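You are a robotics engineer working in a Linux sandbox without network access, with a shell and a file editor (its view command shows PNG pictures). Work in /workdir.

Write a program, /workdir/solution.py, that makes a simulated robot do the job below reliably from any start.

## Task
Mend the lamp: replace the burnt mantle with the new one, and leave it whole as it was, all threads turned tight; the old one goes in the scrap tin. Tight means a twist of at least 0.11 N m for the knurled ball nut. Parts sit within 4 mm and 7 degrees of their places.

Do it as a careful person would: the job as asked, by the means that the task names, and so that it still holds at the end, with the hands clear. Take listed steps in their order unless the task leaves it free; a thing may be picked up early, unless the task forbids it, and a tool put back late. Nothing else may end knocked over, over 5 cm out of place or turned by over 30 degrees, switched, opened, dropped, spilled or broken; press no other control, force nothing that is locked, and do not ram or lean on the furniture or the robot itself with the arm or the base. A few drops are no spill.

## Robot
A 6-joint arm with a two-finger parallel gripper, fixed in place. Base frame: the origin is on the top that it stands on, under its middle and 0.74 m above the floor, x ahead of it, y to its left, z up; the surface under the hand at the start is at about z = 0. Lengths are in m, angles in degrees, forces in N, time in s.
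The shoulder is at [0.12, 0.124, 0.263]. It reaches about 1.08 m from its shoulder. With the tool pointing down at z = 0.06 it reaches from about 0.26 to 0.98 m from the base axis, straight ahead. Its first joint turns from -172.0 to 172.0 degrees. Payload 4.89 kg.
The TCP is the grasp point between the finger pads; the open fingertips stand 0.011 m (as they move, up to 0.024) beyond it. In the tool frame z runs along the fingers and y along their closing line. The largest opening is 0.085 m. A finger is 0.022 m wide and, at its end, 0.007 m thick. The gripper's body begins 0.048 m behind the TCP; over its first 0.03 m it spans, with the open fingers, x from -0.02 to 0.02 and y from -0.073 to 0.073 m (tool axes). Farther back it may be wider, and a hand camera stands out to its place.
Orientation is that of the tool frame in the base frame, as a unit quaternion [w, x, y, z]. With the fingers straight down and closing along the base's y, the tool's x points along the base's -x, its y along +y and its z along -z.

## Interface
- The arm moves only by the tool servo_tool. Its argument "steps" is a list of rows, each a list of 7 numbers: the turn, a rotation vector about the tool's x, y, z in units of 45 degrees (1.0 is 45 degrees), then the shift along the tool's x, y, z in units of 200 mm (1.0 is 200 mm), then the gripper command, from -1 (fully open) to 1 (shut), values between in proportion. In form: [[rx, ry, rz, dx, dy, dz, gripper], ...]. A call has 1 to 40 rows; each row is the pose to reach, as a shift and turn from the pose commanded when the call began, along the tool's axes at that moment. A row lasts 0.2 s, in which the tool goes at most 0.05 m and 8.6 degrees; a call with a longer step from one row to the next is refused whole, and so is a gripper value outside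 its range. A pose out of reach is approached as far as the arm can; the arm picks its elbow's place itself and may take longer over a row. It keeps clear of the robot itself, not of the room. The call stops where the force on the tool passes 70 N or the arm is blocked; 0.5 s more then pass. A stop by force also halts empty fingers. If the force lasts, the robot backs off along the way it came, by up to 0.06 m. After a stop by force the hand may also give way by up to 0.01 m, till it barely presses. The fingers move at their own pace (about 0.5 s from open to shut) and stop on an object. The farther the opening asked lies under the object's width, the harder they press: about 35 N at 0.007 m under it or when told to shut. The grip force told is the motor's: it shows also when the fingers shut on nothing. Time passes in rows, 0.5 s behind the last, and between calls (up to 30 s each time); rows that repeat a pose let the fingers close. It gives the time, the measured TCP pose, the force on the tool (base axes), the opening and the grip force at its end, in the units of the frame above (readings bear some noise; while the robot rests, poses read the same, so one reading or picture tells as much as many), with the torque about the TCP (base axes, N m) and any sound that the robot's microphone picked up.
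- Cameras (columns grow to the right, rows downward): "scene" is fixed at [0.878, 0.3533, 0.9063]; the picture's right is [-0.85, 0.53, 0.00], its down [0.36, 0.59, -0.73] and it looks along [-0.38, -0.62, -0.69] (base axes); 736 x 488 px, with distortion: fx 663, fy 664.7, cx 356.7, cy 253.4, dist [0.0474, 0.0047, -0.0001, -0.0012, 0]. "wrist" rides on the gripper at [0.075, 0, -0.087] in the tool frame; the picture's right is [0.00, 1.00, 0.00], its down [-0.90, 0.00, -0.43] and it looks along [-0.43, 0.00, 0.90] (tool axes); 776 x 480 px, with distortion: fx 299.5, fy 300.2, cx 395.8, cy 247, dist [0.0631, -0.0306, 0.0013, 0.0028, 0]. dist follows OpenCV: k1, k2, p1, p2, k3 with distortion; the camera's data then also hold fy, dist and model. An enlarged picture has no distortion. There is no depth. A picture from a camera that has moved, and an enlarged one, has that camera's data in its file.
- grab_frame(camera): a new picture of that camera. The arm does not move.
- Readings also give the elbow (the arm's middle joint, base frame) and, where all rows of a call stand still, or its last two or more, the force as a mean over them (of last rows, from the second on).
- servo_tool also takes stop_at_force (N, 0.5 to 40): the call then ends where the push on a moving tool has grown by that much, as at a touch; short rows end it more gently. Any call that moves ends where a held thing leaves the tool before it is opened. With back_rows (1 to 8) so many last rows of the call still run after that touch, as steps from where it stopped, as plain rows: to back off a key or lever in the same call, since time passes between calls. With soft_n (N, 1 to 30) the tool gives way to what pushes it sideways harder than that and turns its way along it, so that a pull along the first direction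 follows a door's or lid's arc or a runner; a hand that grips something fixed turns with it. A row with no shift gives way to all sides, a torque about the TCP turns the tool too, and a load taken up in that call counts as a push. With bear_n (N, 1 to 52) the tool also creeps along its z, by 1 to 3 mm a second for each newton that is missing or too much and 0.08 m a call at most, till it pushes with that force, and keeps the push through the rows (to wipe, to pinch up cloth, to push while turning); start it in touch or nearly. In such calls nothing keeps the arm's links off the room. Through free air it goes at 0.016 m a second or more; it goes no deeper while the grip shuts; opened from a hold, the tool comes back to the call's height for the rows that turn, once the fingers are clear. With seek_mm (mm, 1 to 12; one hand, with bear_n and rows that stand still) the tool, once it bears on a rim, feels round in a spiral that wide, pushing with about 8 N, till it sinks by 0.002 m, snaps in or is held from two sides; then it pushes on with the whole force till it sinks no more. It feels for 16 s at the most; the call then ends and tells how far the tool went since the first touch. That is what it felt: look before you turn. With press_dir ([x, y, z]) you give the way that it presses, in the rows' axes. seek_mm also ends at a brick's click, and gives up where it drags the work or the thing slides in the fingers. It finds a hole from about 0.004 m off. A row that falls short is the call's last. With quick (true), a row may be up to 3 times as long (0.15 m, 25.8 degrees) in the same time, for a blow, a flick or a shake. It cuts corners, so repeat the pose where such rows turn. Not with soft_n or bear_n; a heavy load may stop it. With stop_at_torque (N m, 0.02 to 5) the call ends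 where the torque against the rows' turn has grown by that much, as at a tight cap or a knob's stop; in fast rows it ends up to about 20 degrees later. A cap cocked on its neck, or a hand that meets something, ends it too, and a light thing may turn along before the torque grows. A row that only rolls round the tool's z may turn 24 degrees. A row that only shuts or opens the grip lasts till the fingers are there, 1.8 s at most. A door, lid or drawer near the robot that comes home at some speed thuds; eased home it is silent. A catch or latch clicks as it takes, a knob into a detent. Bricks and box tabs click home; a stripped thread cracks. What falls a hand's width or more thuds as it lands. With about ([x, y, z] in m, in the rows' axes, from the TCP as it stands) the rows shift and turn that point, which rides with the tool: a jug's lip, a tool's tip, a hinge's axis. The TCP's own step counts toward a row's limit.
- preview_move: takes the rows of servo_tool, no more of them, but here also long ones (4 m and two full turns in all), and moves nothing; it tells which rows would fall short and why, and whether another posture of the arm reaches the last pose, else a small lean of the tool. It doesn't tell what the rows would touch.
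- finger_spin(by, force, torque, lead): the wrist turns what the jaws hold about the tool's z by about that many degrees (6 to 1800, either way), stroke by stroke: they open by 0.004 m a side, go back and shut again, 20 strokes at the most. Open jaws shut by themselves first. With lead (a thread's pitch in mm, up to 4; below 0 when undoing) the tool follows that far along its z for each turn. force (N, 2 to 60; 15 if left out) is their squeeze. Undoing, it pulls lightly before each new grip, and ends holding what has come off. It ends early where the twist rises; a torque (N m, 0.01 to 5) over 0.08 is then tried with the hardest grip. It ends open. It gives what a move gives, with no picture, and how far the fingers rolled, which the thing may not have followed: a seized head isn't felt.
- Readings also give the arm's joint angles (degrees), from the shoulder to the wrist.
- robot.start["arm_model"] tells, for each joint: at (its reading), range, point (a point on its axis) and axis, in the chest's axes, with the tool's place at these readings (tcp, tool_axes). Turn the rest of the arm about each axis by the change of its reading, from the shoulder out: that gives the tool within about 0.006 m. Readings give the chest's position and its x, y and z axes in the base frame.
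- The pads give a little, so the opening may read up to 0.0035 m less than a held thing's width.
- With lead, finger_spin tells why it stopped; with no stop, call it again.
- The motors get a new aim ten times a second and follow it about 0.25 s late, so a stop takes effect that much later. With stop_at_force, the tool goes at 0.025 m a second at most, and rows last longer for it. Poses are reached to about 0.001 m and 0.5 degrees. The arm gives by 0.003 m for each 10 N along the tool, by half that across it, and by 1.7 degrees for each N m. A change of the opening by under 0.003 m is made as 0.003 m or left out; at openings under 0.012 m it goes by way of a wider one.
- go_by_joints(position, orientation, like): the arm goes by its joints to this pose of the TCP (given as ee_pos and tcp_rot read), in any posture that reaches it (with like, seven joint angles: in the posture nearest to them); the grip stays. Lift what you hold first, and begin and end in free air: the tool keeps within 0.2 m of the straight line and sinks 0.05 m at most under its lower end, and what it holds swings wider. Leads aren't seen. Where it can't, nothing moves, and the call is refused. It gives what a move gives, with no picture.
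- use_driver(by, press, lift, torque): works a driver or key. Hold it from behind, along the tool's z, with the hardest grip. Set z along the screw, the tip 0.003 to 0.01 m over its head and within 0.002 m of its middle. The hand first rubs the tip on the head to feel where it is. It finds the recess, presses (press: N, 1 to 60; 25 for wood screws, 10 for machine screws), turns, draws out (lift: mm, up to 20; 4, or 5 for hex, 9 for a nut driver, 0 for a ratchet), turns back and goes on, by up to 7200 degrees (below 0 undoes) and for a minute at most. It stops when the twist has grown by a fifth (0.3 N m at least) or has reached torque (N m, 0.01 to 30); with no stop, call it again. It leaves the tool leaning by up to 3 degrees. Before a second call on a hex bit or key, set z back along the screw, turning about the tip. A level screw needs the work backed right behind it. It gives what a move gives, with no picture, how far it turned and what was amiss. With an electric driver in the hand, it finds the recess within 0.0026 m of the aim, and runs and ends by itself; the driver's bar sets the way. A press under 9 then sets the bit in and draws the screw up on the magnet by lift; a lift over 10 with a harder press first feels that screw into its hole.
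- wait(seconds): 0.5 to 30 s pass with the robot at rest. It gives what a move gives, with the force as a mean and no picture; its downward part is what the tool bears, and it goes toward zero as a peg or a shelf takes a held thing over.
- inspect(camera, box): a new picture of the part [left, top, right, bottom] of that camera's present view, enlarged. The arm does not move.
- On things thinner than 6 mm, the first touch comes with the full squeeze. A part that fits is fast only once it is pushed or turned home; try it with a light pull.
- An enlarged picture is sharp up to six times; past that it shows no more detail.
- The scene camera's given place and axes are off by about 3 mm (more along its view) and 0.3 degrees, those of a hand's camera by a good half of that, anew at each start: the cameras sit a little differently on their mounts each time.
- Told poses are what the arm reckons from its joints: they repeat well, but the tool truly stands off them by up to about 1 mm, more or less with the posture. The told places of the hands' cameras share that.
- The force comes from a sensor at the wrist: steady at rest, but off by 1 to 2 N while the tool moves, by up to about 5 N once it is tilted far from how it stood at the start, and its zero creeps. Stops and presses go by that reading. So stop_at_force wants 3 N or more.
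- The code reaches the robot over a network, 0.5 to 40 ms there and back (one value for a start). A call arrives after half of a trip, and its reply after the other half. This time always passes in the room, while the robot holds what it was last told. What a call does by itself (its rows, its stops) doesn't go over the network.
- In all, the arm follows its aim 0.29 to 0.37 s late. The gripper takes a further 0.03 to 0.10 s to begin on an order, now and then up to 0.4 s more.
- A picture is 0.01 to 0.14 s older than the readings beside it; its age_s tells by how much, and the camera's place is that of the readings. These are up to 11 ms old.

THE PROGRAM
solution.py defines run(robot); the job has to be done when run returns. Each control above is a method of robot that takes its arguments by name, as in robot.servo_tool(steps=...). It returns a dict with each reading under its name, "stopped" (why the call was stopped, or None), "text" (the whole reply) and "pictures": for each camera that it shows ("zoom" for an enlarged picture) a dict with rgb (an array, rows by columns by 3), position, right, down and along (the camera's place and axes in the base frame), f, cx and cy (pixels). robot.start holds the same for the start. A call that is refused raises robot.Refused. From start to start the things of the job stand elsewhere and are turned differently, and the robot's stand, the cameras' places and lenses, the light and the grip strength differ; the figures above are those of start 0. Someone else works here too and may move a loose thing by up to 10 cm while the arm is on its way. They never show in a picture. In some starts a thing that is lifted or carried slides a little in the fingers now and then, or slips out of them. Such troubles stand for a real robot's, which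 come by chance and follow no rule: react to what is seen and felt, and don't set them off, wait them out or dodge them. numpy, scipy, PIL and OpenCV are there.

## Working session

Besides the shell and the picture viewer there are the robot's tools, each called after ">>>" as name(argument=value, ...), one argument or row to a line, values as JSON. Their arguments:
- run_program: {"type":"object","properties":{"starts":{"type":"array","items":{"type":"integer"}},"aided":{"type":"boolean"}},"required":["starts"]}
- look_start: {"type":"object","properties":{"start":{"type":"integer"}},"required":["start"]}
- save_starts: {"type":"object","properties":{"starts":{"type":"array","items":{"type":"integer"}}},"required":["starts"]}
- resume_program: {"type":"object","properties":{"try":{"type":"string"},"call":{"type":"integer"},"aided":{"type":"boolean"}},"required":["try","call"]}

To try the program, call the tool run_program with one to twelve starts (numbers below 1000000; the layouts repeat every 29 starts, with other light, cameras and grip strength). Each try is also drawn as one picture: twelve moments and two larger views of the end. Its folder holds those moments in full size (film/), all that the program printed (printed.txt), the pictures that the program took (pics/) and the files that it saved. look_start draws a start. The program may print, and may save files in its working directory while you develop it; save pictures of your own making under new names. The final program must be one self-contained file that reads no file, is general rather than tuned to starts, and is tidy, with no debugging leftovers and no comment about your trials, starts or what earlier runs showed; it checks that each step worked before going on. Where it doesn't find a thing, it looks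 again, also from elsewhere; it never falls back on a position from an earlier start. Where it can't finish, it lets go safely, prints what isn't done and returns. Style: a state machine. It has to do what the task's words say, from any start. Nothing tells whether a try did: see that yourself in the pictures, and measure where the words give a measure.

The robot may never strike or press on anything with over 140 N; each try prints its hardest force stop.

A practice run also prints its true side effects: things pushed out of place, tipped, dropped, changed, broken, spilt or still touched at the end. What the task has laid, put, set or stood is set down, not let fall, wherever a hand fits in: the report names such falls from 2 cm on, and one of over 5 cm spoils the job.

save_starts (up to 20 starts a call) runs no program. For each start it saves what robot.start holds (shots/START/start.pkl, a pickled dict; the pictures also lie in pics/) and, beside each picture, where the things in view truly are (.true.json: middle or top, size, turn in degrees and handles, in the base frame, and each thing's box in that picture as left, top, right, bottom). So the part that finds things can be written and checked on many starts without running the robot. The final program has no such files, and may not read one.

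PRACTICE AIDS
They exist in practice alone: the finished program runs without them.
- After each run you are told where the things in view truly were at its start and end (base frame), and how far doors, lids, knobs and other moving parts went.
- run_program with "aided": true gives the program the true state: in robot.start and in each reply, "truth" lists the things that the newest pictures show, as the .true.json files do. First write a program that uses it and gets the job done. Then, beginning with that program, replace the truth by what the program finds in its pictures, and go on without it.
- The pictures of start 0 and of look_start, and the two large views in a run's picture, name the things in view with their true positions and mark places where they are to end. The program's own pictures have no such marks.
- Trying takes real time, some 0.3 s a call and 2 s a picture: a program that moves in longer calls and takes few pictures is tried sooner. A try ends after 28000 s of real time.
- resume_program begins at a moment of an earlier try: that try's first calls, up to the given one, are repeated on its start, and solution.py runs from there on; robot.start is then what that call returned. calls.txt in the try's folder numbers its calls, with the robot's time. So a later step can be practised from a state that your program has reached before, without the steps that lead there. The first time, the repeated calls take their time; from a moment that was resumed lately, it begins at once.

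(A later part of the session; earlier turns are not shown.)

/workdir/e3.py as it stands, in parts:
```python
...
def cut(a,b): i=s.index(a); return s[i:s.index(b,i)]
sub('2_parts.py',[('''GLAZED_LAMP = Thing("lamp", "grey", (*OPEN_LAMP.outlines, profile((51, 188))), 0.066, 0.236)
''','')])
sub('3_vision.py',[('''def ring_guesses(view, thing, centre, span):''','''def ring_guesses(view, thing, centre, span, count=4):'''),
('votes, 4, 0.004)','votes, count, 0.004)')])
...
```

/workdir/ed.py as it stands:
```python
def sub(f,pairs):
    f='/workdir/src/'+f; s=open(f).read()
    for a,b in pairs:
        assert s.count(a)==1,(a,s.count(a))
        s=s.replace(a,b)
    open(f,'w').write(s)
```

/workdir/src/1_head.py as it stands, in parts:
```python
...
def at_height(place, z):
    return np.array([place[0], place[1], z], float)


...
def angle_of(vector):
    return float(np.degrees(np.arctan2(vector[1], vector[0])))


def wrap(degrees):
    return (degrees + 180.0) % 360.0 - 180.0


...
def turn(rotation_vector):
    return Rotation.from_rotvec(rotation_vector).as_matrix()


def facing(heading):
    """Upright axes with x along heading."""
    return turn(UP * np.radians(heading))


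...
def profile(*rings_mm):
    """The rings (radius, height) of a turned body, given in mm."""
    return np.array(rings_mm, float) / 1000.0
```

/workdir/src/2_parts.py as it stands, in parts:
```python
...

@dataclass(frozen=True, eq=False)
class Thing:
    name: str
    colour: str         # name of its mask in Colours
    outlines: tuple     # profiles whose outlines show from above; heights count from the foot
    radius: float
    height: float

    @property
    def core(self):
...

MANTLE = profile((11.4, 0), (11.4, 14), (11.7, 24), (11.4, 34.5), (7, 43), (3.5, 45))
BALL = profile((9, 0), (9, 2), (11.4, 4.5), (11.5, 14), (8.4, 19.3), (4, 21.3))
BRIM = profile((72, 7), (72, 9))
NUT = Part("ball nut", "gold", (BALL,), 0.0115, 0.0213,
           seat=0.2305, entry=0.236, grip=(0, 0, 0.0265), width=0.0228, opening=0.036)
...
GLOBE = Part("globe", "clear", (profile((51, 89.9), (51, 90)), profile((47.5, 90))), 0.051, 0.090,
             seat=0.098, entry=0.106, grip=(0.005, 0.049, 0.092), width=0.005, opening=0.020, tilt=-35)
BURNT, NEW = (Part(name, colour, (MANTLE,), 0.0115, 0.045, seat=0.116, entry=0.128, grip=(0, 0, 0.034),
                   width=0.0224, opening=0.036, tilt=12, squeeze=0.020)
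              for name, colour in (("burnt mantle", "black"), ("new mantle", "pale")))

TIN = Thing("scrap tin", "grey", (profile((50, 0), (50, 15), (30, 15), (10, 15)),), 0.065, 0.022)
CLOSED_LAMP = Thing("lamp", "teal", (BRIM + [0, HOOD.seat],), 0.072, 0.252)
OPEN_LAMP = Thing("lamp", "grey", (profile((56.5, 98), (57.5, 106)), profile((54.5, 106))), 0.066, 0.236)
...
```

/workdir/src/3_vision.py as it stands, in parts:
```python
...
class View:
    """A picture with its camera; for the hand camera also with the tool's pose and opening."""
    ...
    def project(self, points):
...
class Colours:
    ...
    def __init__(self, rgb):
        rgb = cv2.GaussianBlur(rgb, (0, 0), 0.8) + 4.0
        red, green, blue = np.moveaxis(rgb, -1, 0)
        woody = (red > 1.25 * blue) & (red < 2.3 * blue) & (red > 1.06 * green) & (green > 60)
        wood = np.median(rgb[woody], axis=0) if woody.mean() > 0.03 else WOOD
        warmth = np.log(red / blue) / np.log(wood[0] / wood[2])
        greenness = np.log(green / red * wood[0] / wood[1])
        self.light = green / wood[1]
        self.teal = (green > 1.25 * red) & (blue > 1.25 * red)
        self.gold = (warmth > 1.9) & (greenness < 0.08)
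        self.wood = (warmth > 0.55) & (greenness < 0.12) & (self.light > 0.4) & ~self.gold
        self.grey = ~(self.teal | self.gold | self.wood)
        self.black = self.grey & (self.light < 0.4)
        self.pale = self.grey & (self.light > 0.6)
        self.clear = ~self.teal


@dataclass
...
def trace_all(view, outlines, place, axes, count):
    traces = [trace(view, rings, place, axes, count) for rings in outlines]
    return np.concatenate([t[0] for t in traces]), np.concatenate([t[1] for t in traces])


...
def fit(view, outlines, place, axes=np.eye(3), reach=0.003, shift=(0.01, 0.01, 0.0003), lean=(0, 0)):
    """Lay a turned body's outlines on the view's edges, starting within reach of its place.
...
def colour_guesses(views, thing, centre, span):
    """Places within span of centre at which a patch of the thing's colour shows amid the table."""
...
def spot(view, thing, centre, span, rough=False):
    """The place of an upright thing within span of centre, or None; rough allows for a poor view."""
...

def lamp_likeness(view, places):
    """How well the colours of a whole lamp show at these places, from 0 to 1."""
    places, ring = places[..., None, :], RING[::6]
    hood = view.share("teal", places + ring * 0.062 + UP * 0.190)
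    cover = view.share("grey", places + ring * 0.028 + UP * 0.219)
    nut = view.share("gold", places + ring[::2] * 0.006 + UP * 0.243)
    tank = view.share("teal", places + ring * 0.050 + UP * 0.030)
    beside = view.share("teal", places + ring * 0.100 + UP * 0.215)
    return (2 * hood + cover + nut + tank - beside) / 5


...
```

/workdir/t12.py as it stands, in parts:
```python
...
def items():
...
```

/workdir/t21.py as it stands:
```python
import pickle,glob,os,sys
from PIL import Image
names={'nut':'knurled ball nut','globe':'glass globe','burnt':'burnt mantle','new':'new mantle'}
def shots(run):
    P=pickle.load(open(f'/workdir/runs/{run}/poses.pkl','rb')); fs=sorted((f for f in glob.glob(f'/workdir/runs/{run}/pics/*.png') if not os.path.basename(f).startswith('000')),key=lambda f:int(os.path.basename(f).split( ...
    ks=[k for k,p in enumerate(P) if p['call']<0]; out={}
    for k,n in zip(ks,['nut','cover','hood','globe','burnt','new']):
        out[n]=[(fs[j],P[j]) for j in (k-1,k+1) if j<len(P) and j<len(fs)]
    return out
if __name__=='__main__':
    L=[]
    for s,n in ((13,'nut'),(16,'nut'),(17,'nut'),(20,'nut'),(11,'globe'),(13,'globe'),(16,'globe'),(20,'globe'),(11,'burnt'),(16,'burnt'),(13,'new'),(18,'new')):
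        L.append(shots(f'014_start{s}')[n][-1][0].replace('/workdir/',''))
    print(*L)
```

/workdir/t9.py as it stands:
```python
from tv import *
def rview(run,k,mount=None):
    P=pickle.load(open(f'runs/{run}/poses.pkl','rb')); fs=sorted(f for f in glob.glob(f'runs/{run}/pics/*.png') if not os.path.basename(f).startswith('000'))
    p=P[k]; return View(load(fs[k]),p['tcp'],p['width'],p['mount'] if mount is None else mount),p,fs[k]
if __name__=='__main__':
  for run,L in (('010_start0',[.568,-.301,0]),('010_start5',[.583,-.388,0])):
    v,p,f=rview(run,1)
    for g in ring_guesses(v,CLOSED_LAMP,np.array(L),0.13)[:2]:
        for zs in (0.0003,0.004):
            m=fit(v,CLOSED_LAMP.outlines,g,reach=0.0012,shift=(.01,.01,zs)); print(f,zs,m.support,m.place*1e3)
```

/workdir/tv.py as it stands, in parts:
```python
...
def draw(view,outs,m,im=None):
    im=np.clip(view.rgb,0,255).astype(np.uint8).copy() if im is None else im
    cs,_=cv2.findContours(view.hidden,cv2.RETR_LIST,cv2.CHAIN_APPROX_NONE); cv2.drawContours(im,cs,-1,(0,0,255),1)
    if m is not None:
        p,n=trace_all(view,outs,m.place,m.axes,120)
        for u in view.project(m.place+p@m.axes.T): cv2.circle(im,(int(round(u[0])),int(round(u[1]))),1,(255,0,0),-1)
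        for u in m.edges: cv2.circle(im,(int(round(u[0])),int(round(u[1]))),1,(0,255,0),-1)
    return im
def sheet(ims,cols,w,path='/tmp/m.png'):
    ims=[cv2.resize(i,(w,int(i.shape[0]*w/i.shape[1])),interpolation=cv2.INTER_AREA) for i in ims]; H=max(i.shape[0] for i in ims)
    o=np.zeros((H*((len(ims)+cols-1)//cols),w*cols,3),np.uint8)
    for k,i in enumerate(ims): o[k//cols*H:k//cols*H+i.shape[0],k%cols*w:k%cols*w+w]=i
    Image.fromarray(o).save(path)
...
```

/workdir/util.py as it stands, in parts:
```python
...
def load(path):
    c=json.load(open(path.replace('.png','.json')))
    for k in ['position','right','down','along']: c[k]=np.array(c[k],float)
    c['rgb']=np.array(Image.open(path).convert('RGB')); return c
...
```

View /tmp/m.png

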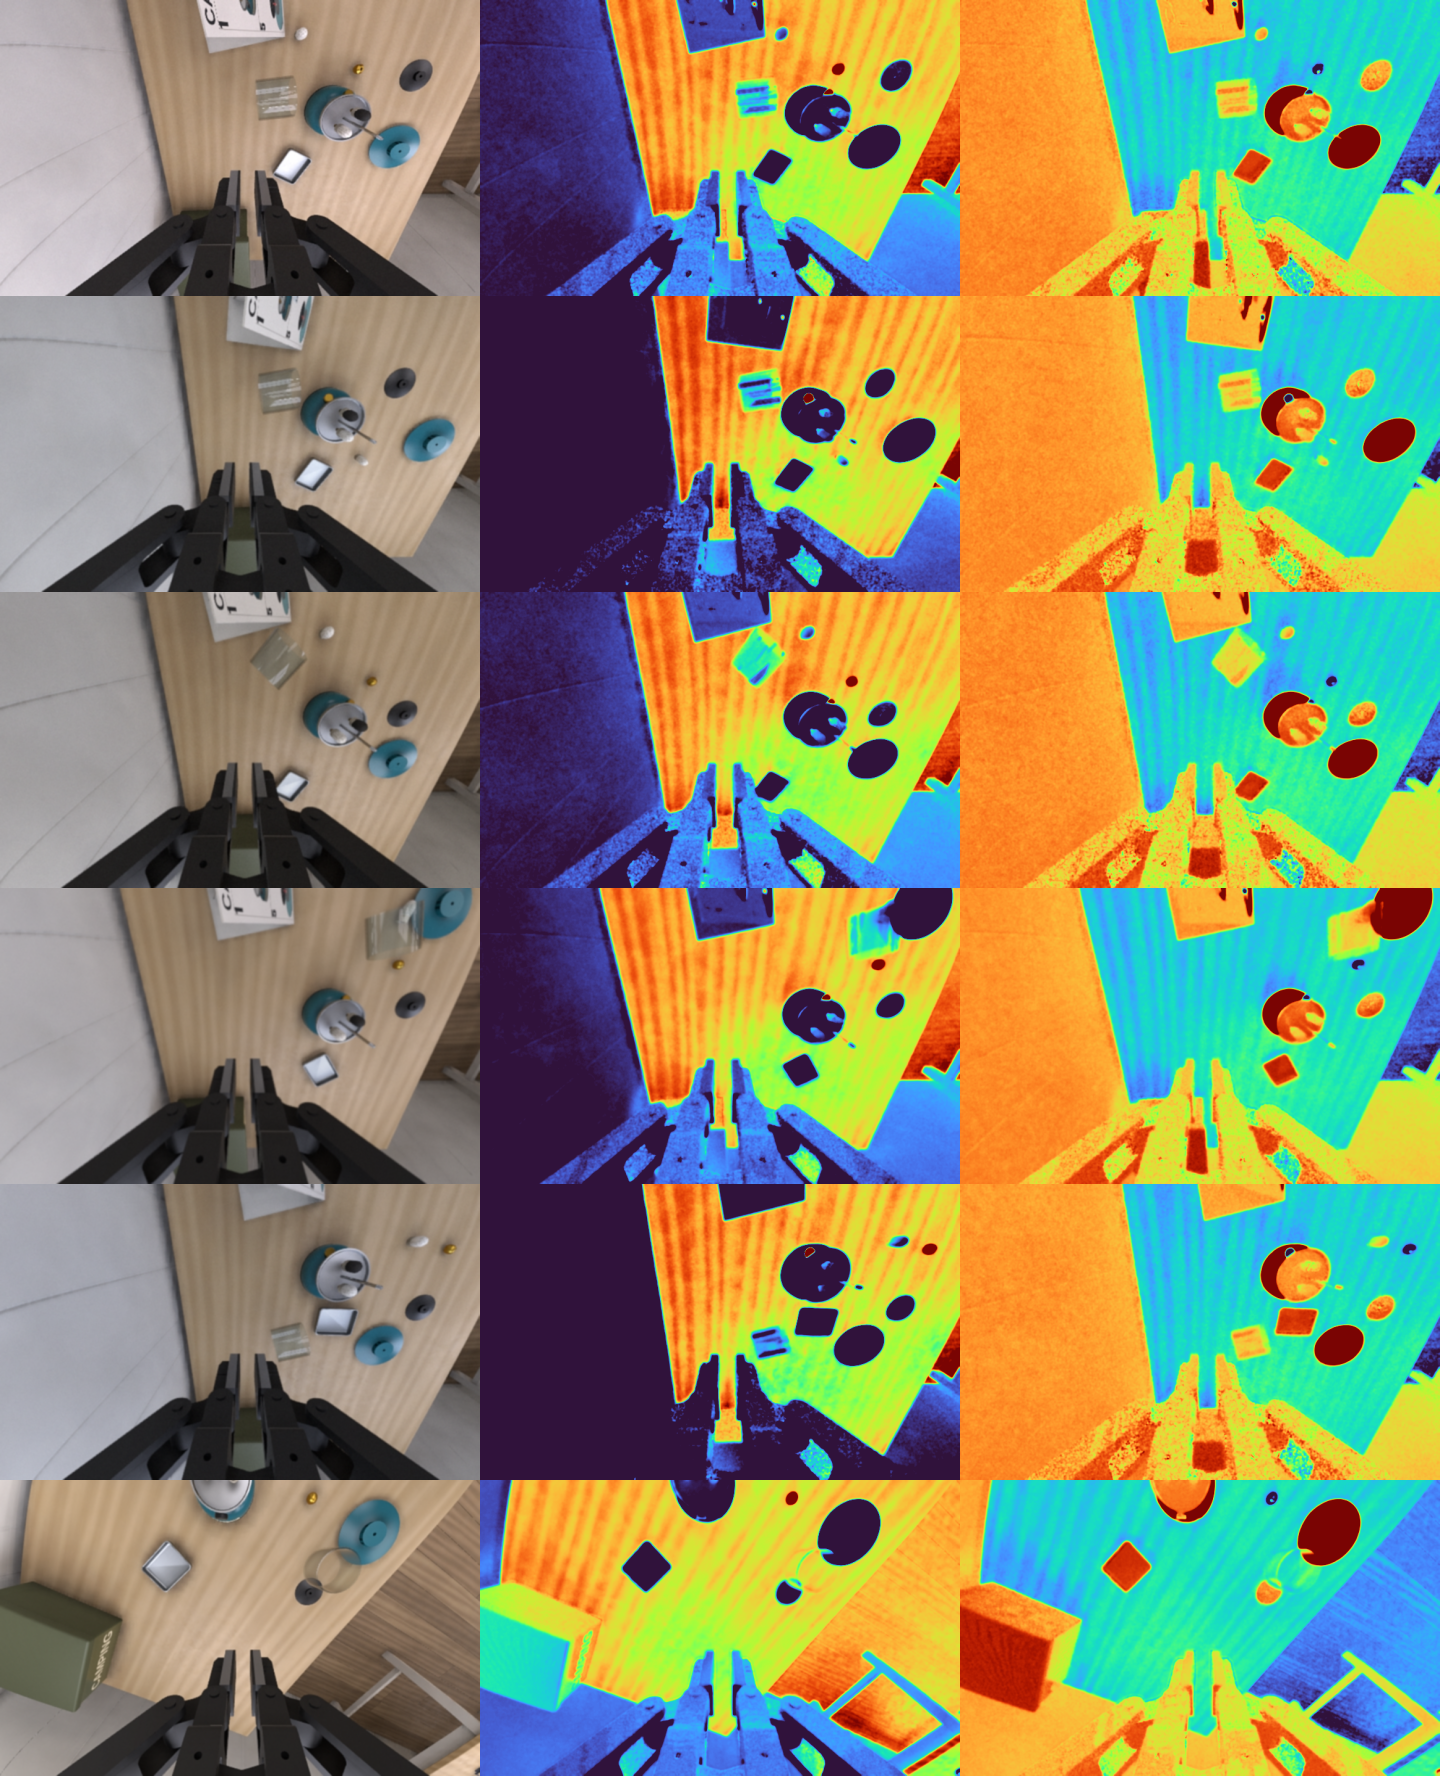

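```bash
cd /workdir && cp -r src src_013 && cat > t23.py <<'E'
from t10 import *
from t21 import shots
f,p=shots('014_start20')['nut'][1]; a=cv2.cvtColor(cv2.imread(f),cv2.COLOR_BGR2RGB)
f,p=shots('014_start13')['nut'][1]; b=cv2.cvtColor(cv2.imread(f),cv2.COLOR_BGR2RGB)
f,p=shots('014_start11')['nut'][1]; c=cv2.cvtColor(cv2.imread(f),cv2.COLOR_BGR2RGB)
f,p=shots('014_start19')['nut'][1]; d=cv2.cvtColor(cv2.imread(f),cv2.COLOR_BGR2RGB)
sheet([cv2.resize(x[170:350,300:480],None,fx=3,fy=3,interpolation=cv2.INTER_CUBIC) for x in (a,b,c,d)],4,360)
E
OMP_NUM_THREADS=1 python t23.py
```

```text
(no output)
```

View /tmp/m.png

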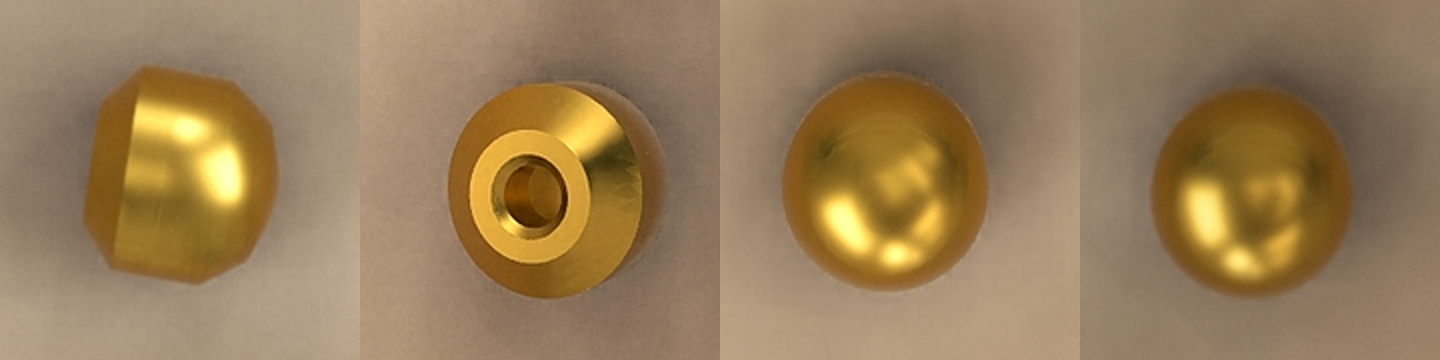

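```bash
cd /workdir && python - <<'E'
from ed import sub
sub('2_parts.py',[
("""MANTLE = profile(""",'''@dataclass(frozen=True, eq=False)
class Fallen(Thing):
    """A part that has fallen over; as a Thing it is the patch that shows whichever way it lies."""
    body: np.ndarray    # its profile
    leans: tuple        # angles from upright at which it comes to rest
    waist: float        # how far from its foot the pads take it


MANTLE = profile('''),
("profile((9, 0), (9, 2), (11.4, 4.5),","profile((6.3, 0), (11.4, 4.5),"),
("""
TIN = Thing(""",'''FALLEN = {part: Fallen(part.name, colour, (profile((0, 0), *patch),), radius, 2 * part.radius, *lie)
          for part, colour, patch, radius, *lie in (
              (NUT, "gold", ((10, 11), (5, 20)), 0.0115, BALL, (45, 90, 122, 157, 180), 0.010),
              (BURNT, "black", ((10, 12), (4, 20)), 0.02, MANTLE, (90,), 0.016),
              (NEW, "pale", ((12, 12), (4, 20)), 0.02, MANTLE, (90,), 0.016),
              (GLOBE, "glassy", ((52, 50), (25, 70)), 0.065, profile((51, 0), (51, 90)), (90,), 0.082))}

TIN = Thing('''),
])
sub('3_vision.py',[
("        self.clear = ~self.teal\n","        self.clear = ~self.teal\n        self.glassy = (greenness > 0.05) & (greenness < 0.16) & (self.light > 0.5)\n"),
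("""def lamp_likeness(""",'''def spot_fallen(view, part, centre, span):
    """The match of a part that has fallen over within span of centre, or None."""
    form, matches = FALLEN[part], []
    for guess, lean, azimuth in product(colour_guesses([view], form, centre, span)[:1],
                                        form.leans, range(0, 360, 20)):
        axes = facing(azimuth) @ turn([0.0, np.radians(lean), 0.0])
        foot = at_height(guess - axes[:, 2] * part.height / 2, np.max(-form.body @ axes[2, ::2]))
        outlines = (form.body,) + ((form.body[:1],) if lean > 100 else ())
        for reach in (part.height / 6, part.height / 20):
            match = fit(view, outlines, foot, axes, reach, (0.0005, 0.01, 0.01), (10, 2))
            foot, axes = match.place, match.axes
        matches.append(match)
    return best_match(view, part, matches)


def lamp_likeness('''),
])
E
cat > t24.py <<'E'
from t10 import *
from t21 import shots,names
P={'nut':NUT,'globe':GLOBE,'burnt':BURNT,'new':NEW}
_bm=best_match; last=[]
def best_match(v,t,ms,least=0.6):
    last[:]=ms; return _bm(v,t,ms,least)
ims=[]
for s in (11,13,16,17,18,19,20):
    S=shots(f'014_start{s}')
    for n,part in P.items():
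        if n not in S or len(S[n])<2: continue
        f,p=S[n][1]; t=p['truth'][names[n]]; c=np.array(t['centre'])*[1,1,0]
        if 'zoom' not in f or t['centre'][2]>0.06: continue
        v=View(load(f),p['tcp'],p['width'],p['mount']); t0=time.time()
        m=spot_fallen(v,part,c+[.01,-.01,0],0.03); dt=time.time()-t0
        rank=sorted([(round(float(x.support),2),int(np.degrees(np.arccos(x.axes[2,2]))),int(angle_of(x.axes[:,2]))) for x in last],reverse=True)
        alt=[r for r in rank if abs(r[1]-rank[0][1])>15 or abs(wrap(r[2]-rank[0][2]))>25][:2]
        up=spot(v,part,c,0.03); us=max([x.support for x in last],default=0)
        print(s,n,'tilt',t['tilt'],'| upright %.2f'%us,up is not None,'| fallen',rank[:1],alt,m and np.round((m.place+m.axes[:,2]*part.height/2-t['centre'])*1e3,1),'%.1fs'%dt)
        if m and t['tilt']>10: ims.append(draw(v,(FALLEN[part].body,),m))
sheet(ims,4,400)
E
OMP_NUM_THREADS=1 timeout 500 python t24.py
```

```text
11 nut tilt 0 | upright 0.00 True | fallen [] [] [ 0.5 -0.3  0.7] 2.8s
11 globe tilt 177 | upright 0.00 False | fallen [] [] None 0.1s
11 burnt tilt 89 | upright 0.00 False | fallen [] [] [0.1 0.1 0.7] 0.4s
11 new tilt 0 | upright 0.00 True | fallen [] [] None 0.5s
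13 nut tilt 158 | upright 0.00 True | fallen [] [] [-0.1  0.9  1.3] 2.1s
13 globe tilt 90 | upright 0.00 False | fallen [] [] [-0.3  0.3  0.4] 0.3s
13 burnt tilt 0 | upright 0.00 True | fallen [] [] None 0.4s
13 new tilt 89 | upright 0.00 False | fallen [] [] [-0.6  0.5  0.8] 0.5s
16 nut tilt 180 | upright 0.00 False | fallen [] [] None 0.0s
16 globe tilt 90 | upright 0.00 False | fallen [] [] [ 1.1 -0.8  0.2] 0.4s
16 burnt tilt 89 | upright 0.00 False | fallen [] [] [ 0.5 -0.9  0.7] 0.4s
16 new tilt 0 | upright 0.00 True | fallen [] [] None 0.4s
17 nut tilt 125 | upright 0.00 True | fallen [] [] [-1.3 -2.   1.1] 1.8s
17 globe tilt 90 | upright 0.00 False | fallen [] [] [-0.3 -0.8  1.2] 0.4s
17 burnt tilt 89 | upright 0.00 False | fallen [] [] [-0.5 -0.1  0.8] 0.4s
17 new tilt 89 | upright 0.00 False | fallen [] [] [-0.7 -0.3  0.7] 0.5s
18 nut tilt 0 | upright 0.00 True | fallen [] [] [ 0.4  0.1 -0.3] 2.1s
18 globe tilt 113 | upright 0.00 False | fallen [] [] None 0.0s
18 burnt tilt 0 | upright 0.00 True | fallen [] [] None 0.3s
18 new tilt 89 | upright 0.00 True | fallen [] [] [-0.5 -0.3  0.9] 0.3s
19 nut tilt 0 | upright 0.00 True | fallen [] [] [-0.8  0.   1.2] 1.9s
19 globe tilt 90 | upright 0.00 False | fallen [] [] [ 0.2 -0.   1.3] 0.3s
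19 burnt tilt 0 | upright 0.00 True | fallen [] [] None 0.3s
20 nut tilt 90 | upright 0.00 True | fallen [] [] [-1.8  0.3 -1.3] 2.3s
20 globe tilt 90 | upright 0.00 False | fallen [] [] [-0.7 -0.3 -0.2] 0.5s
20 burnt tilt 0 | upright 0.00 True | fallen [] [] None 0.5s
20 new tilt 0 | upright 0.00 True | fallen [] [] None 0.6s
```

```bash
cd /workdir && sed -i 's/^ims=\[\]$/import tv; tv.best_match=best_match\nims=[]/' t24.py && OMP_NUM_THREADS=1 timeout 500 python t24.py
```

```text
11 nut tilt 0 | upright 0.90 True | fallen [(0.91, 44, 107)] [(0.89, 45, 137), (0.88, 45, -20)] [ 0.5 -0.3  0.7] 2.5s
11 globe tilt 177 | upright 0.57 False | fallen [] [] None 0.0s
11 burnt tilt 89 | upright 0.38 False | fallen [(0.95, 89, 18)] [(0.6, 89, -161), (0.59, 89, -161)] [0.1 0.1 0.7] 0.4s
11 new tilt 0 | upright 0.96 True | fallen [(0.43, 89, 93)] [(0.42, 89, -84), (0.39, 89, -103)] None 0.4s
13 nut tilt 158 | upright 0.73 True | fallen [(0.86, 45, 115)] [(0.81, 47, -57), (0.8, 89, 49)] [-0.1  0.9  1.3] 2.4s
13 globe tilt 90 | upright 0.33 False | fallen [(0.87, 89, 96)] [(0.8, 90, -83), (0.78, 90, -83)] [-0.3  0.3  0.4] 0.5s
13 burnt tilt 0 | upright 0.97 True | fallen [(0.43, 89, 163)] [(0.42, 89, 132), (0.41, 89, -20)] None 0.6s
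13 new tilt 89 | upright 0.58 False | fallen [(0.97, 89, 113)] [(0.69, 89, -66), (0.68, 89, -66)] [-0.6  0.5  0.8] 0.4s
16 nut tilt 180 | upright 0.00 False | fallen [] [] None 0.0s
16 globe tilt 90 | upright 0.32 False | fallen [(0.82, 89, -81)] [(0.76, 90, 98), (0.76, 90, 98)] [ 1.1 -0.8  0.2] 0.5s
16 burnt tilt 89 | upright 0.42 False | fallen [(0.88, 89, -97)] [(0.55, 90, 82), (0.55, 90, 82)] [ 0.5 -0.9  0.7] 0.5s
16 new tilt 0 | upright 0.98 True | fallen [(0.47, 89, -62)] [(0.42, 89, 126), (0.42, 89, 94)] None 0.5s
17 nut tilt 125 | upright 0.95 True | fallen [(1.0, 45, -12)] [(0.97, 90, 120), (0.97, 45, -57)] [-1.3 -2.   1.1] 2.7s
17 globe tilt 90 | upright 0.29 False | fallen [(0.92, 88, -41)] [(0.78, 90, 139), (0.78, 90, 139)] [-0.3 -0.8  1.2] 0.5s
17 burnt tilt 89 | upright 0.42 False | fallen [(0.96, 89, 55)] [(0.54, 89, -123), (0.53, 90, -124)] [-0.5 -0.1  0.8] 0.6s
17 new tilt 89 | upright 0.48 False | fallen [(0.92, 89, -156)] [(0.62, 89, -3), (0.58, 89, 23)] [-0.7 -0.3  0.7] 0.6s
18 nut tilt 0 | upright 0.73 True | fallen [(0.86, 47, 149)] [(0.85, 43, -75), (0.84, 44, -177)] [ 0.4  0.1 -0.3] 2.8s
18 globe tilt 113 | upright 0.00 False | fallen [] [] None 0.0s
18 burnt tilt 0 | upright 0.97 True | fallen [(0.48, 90, -3)] [(0.47, 89, 175), (0.42, 89, -119)] None 0.6s
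18 new tilt 89 | upright 0.62 True | fallen [(0.83, 89, 93)] [(0.68, 89, -86), (0.68, 89, -87)] [-0.5 -0.3  0.9] 0.6s
19 nut tilt 0 | upright 0.70 True | fallen [(0.79, 44, 1)] [(0.78, 170, 131), (0.78, 45, 172)] [-0.8  0.   1.2] 2.9s
19 globe tilt 90 | upright 0.25 False | fallen [(0.96, 90, -161)] [(0.96, 89, 18), (0.95, 89, 18)] [ 0.2 -0.   1.3] 0.6s
19 burnt tilt 0 | upright 0.96 True | fallen [(0.33, 90, 139)] [(0.33, 89, -19), (0.31, 90, -37)] None 0.6s
20 nut tilt 90 | upright 0.71 True | fallen [(0.97, 91, -19)] [(0.76, 116, 69), (0.76, 90, 69)] [-1.8  0.3 -1.3] 2.1s
20 globe tilt 90 | upright 0.26 False | fallen [(0.77, 90, -74)] [(0.73, 91, -164), (0.73, 88, 105)] [-0.7 -0.3 -0.2] 0.4s
20 burnt tilt 0 | upright 0.97 True | fallen [(0.41, 90, -20)] [(0.35, 90, 172), (0.34, 89, 129)] None 0.5s
20 new tilt 0 | upright 0.98 True | fallen [(0.46, 89, 126)] [(0.42, 89, -72), (0.38, 90, 89)] None 0.5s
```

View /tmp/m.png

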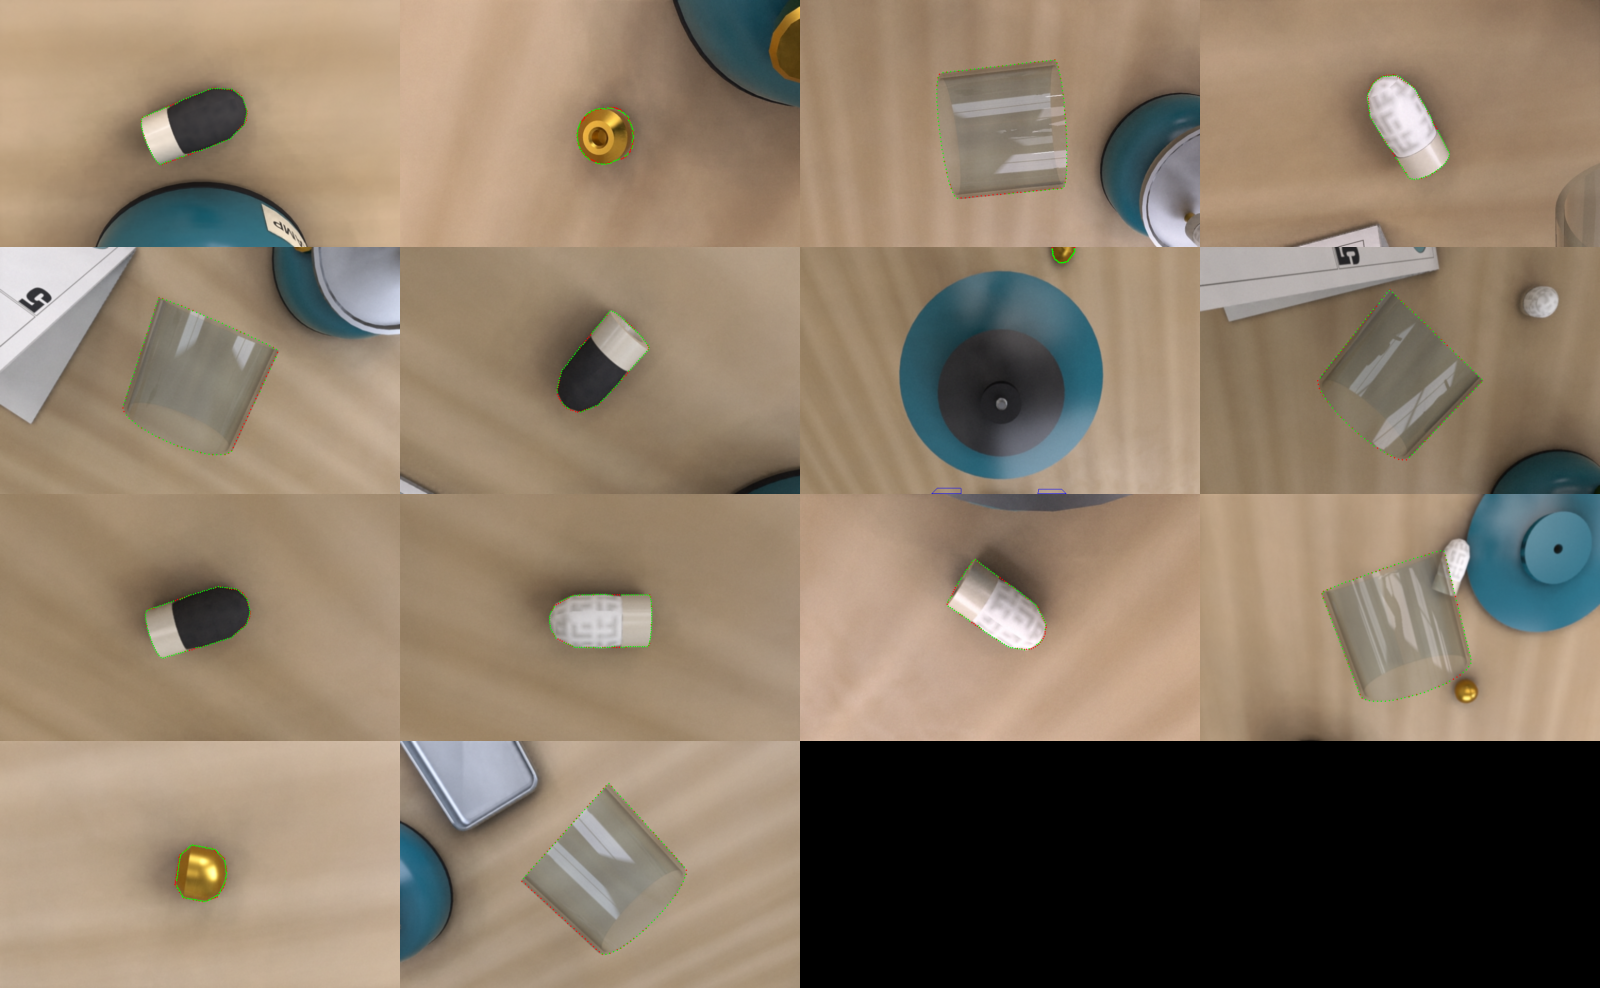

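```bash
cd /workdir && cat > t25.py <<'E'
from t10 import *
from t21 import shots,names
def big(v,outs,m,k=6):
    c=v.project(m.place+m.axes[:,2]*.01); x0,y0=(c-60).astype(int)
    im=cv2.resize(np.clip(load_raw[y0:y0+120,x0:x0+120]*1.3,0,255).astype(np.uint8),None,fx=k,fy=k,interpolation=cv2.INTER_CUBIC)
    p,n=trace_all(v,outs,m.place,m.axes,120)
    for u in (v.project(m.place+p@m.axes.T)-[x0,y0]+.5)*k: cv2.circle(im,(int(u[0]),int(u[1])),1,(255,0,0),-1)
    for u in (m.edges-[x0,y0]+.5)*k: cv2.circle(im,(int(u[0]),int(u[1])),1,(0,255,0),-1)
    return im
ims=[]
for s,lean,az in ((20,90,-19),(13,158,None),(18,0,0),(19,0,0)):
    f,p=shots(f'014_start{s}')['nut'][1]; t=p['truth'][names['nut']]; c=np.array(t['centre'])*[1,1,0]
    v=View(load(f),p['tcp'],p['width'],p['mount']); load_raw=load(f)['rgb']
    best=None
    for a in ([az] if az is not None else range(0,360,10)):
        axes=facing(a)@turn([0,np.radians(lean),0]); foot=at_height(c-axes[:,2]*.0106,np.max(-BALL@axes[2,::2]))
        outs=(BALL,)+((BALL[:1],) if lean>100 else ())
        m=fit(v,outs,foot,axes,0.001,(.003,.003,.003) if lean else (.01,.01,.0003),(5,5) if lean else (0,0))
        if best is None or m.support>best.support: best=m
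    print(s,best.support,best.place*1e3,np.degrees(np.arccos(best.axes[2,2])),angle_of(best.axes[:,2])); ims.append(big(v,outs,best))
sheet(ims,2,600)
E
OMP_NUM_THREADS=1 python t25.py
```

```text
20 0.5166666666666667 [439.91 -14.91  10.04] 90.79906465439426 -19.590583807173264
13 0.7916666666666666 [ 524.98 -158.1    19.  ] 156.33627990273013 -60.57606620788173
18 0.7833333333333333 [ 223.88 -362.94   -0.03] 0.0 0.0
19 0.7 [552.74  11.98  -0.06] 0.0 0.0
```

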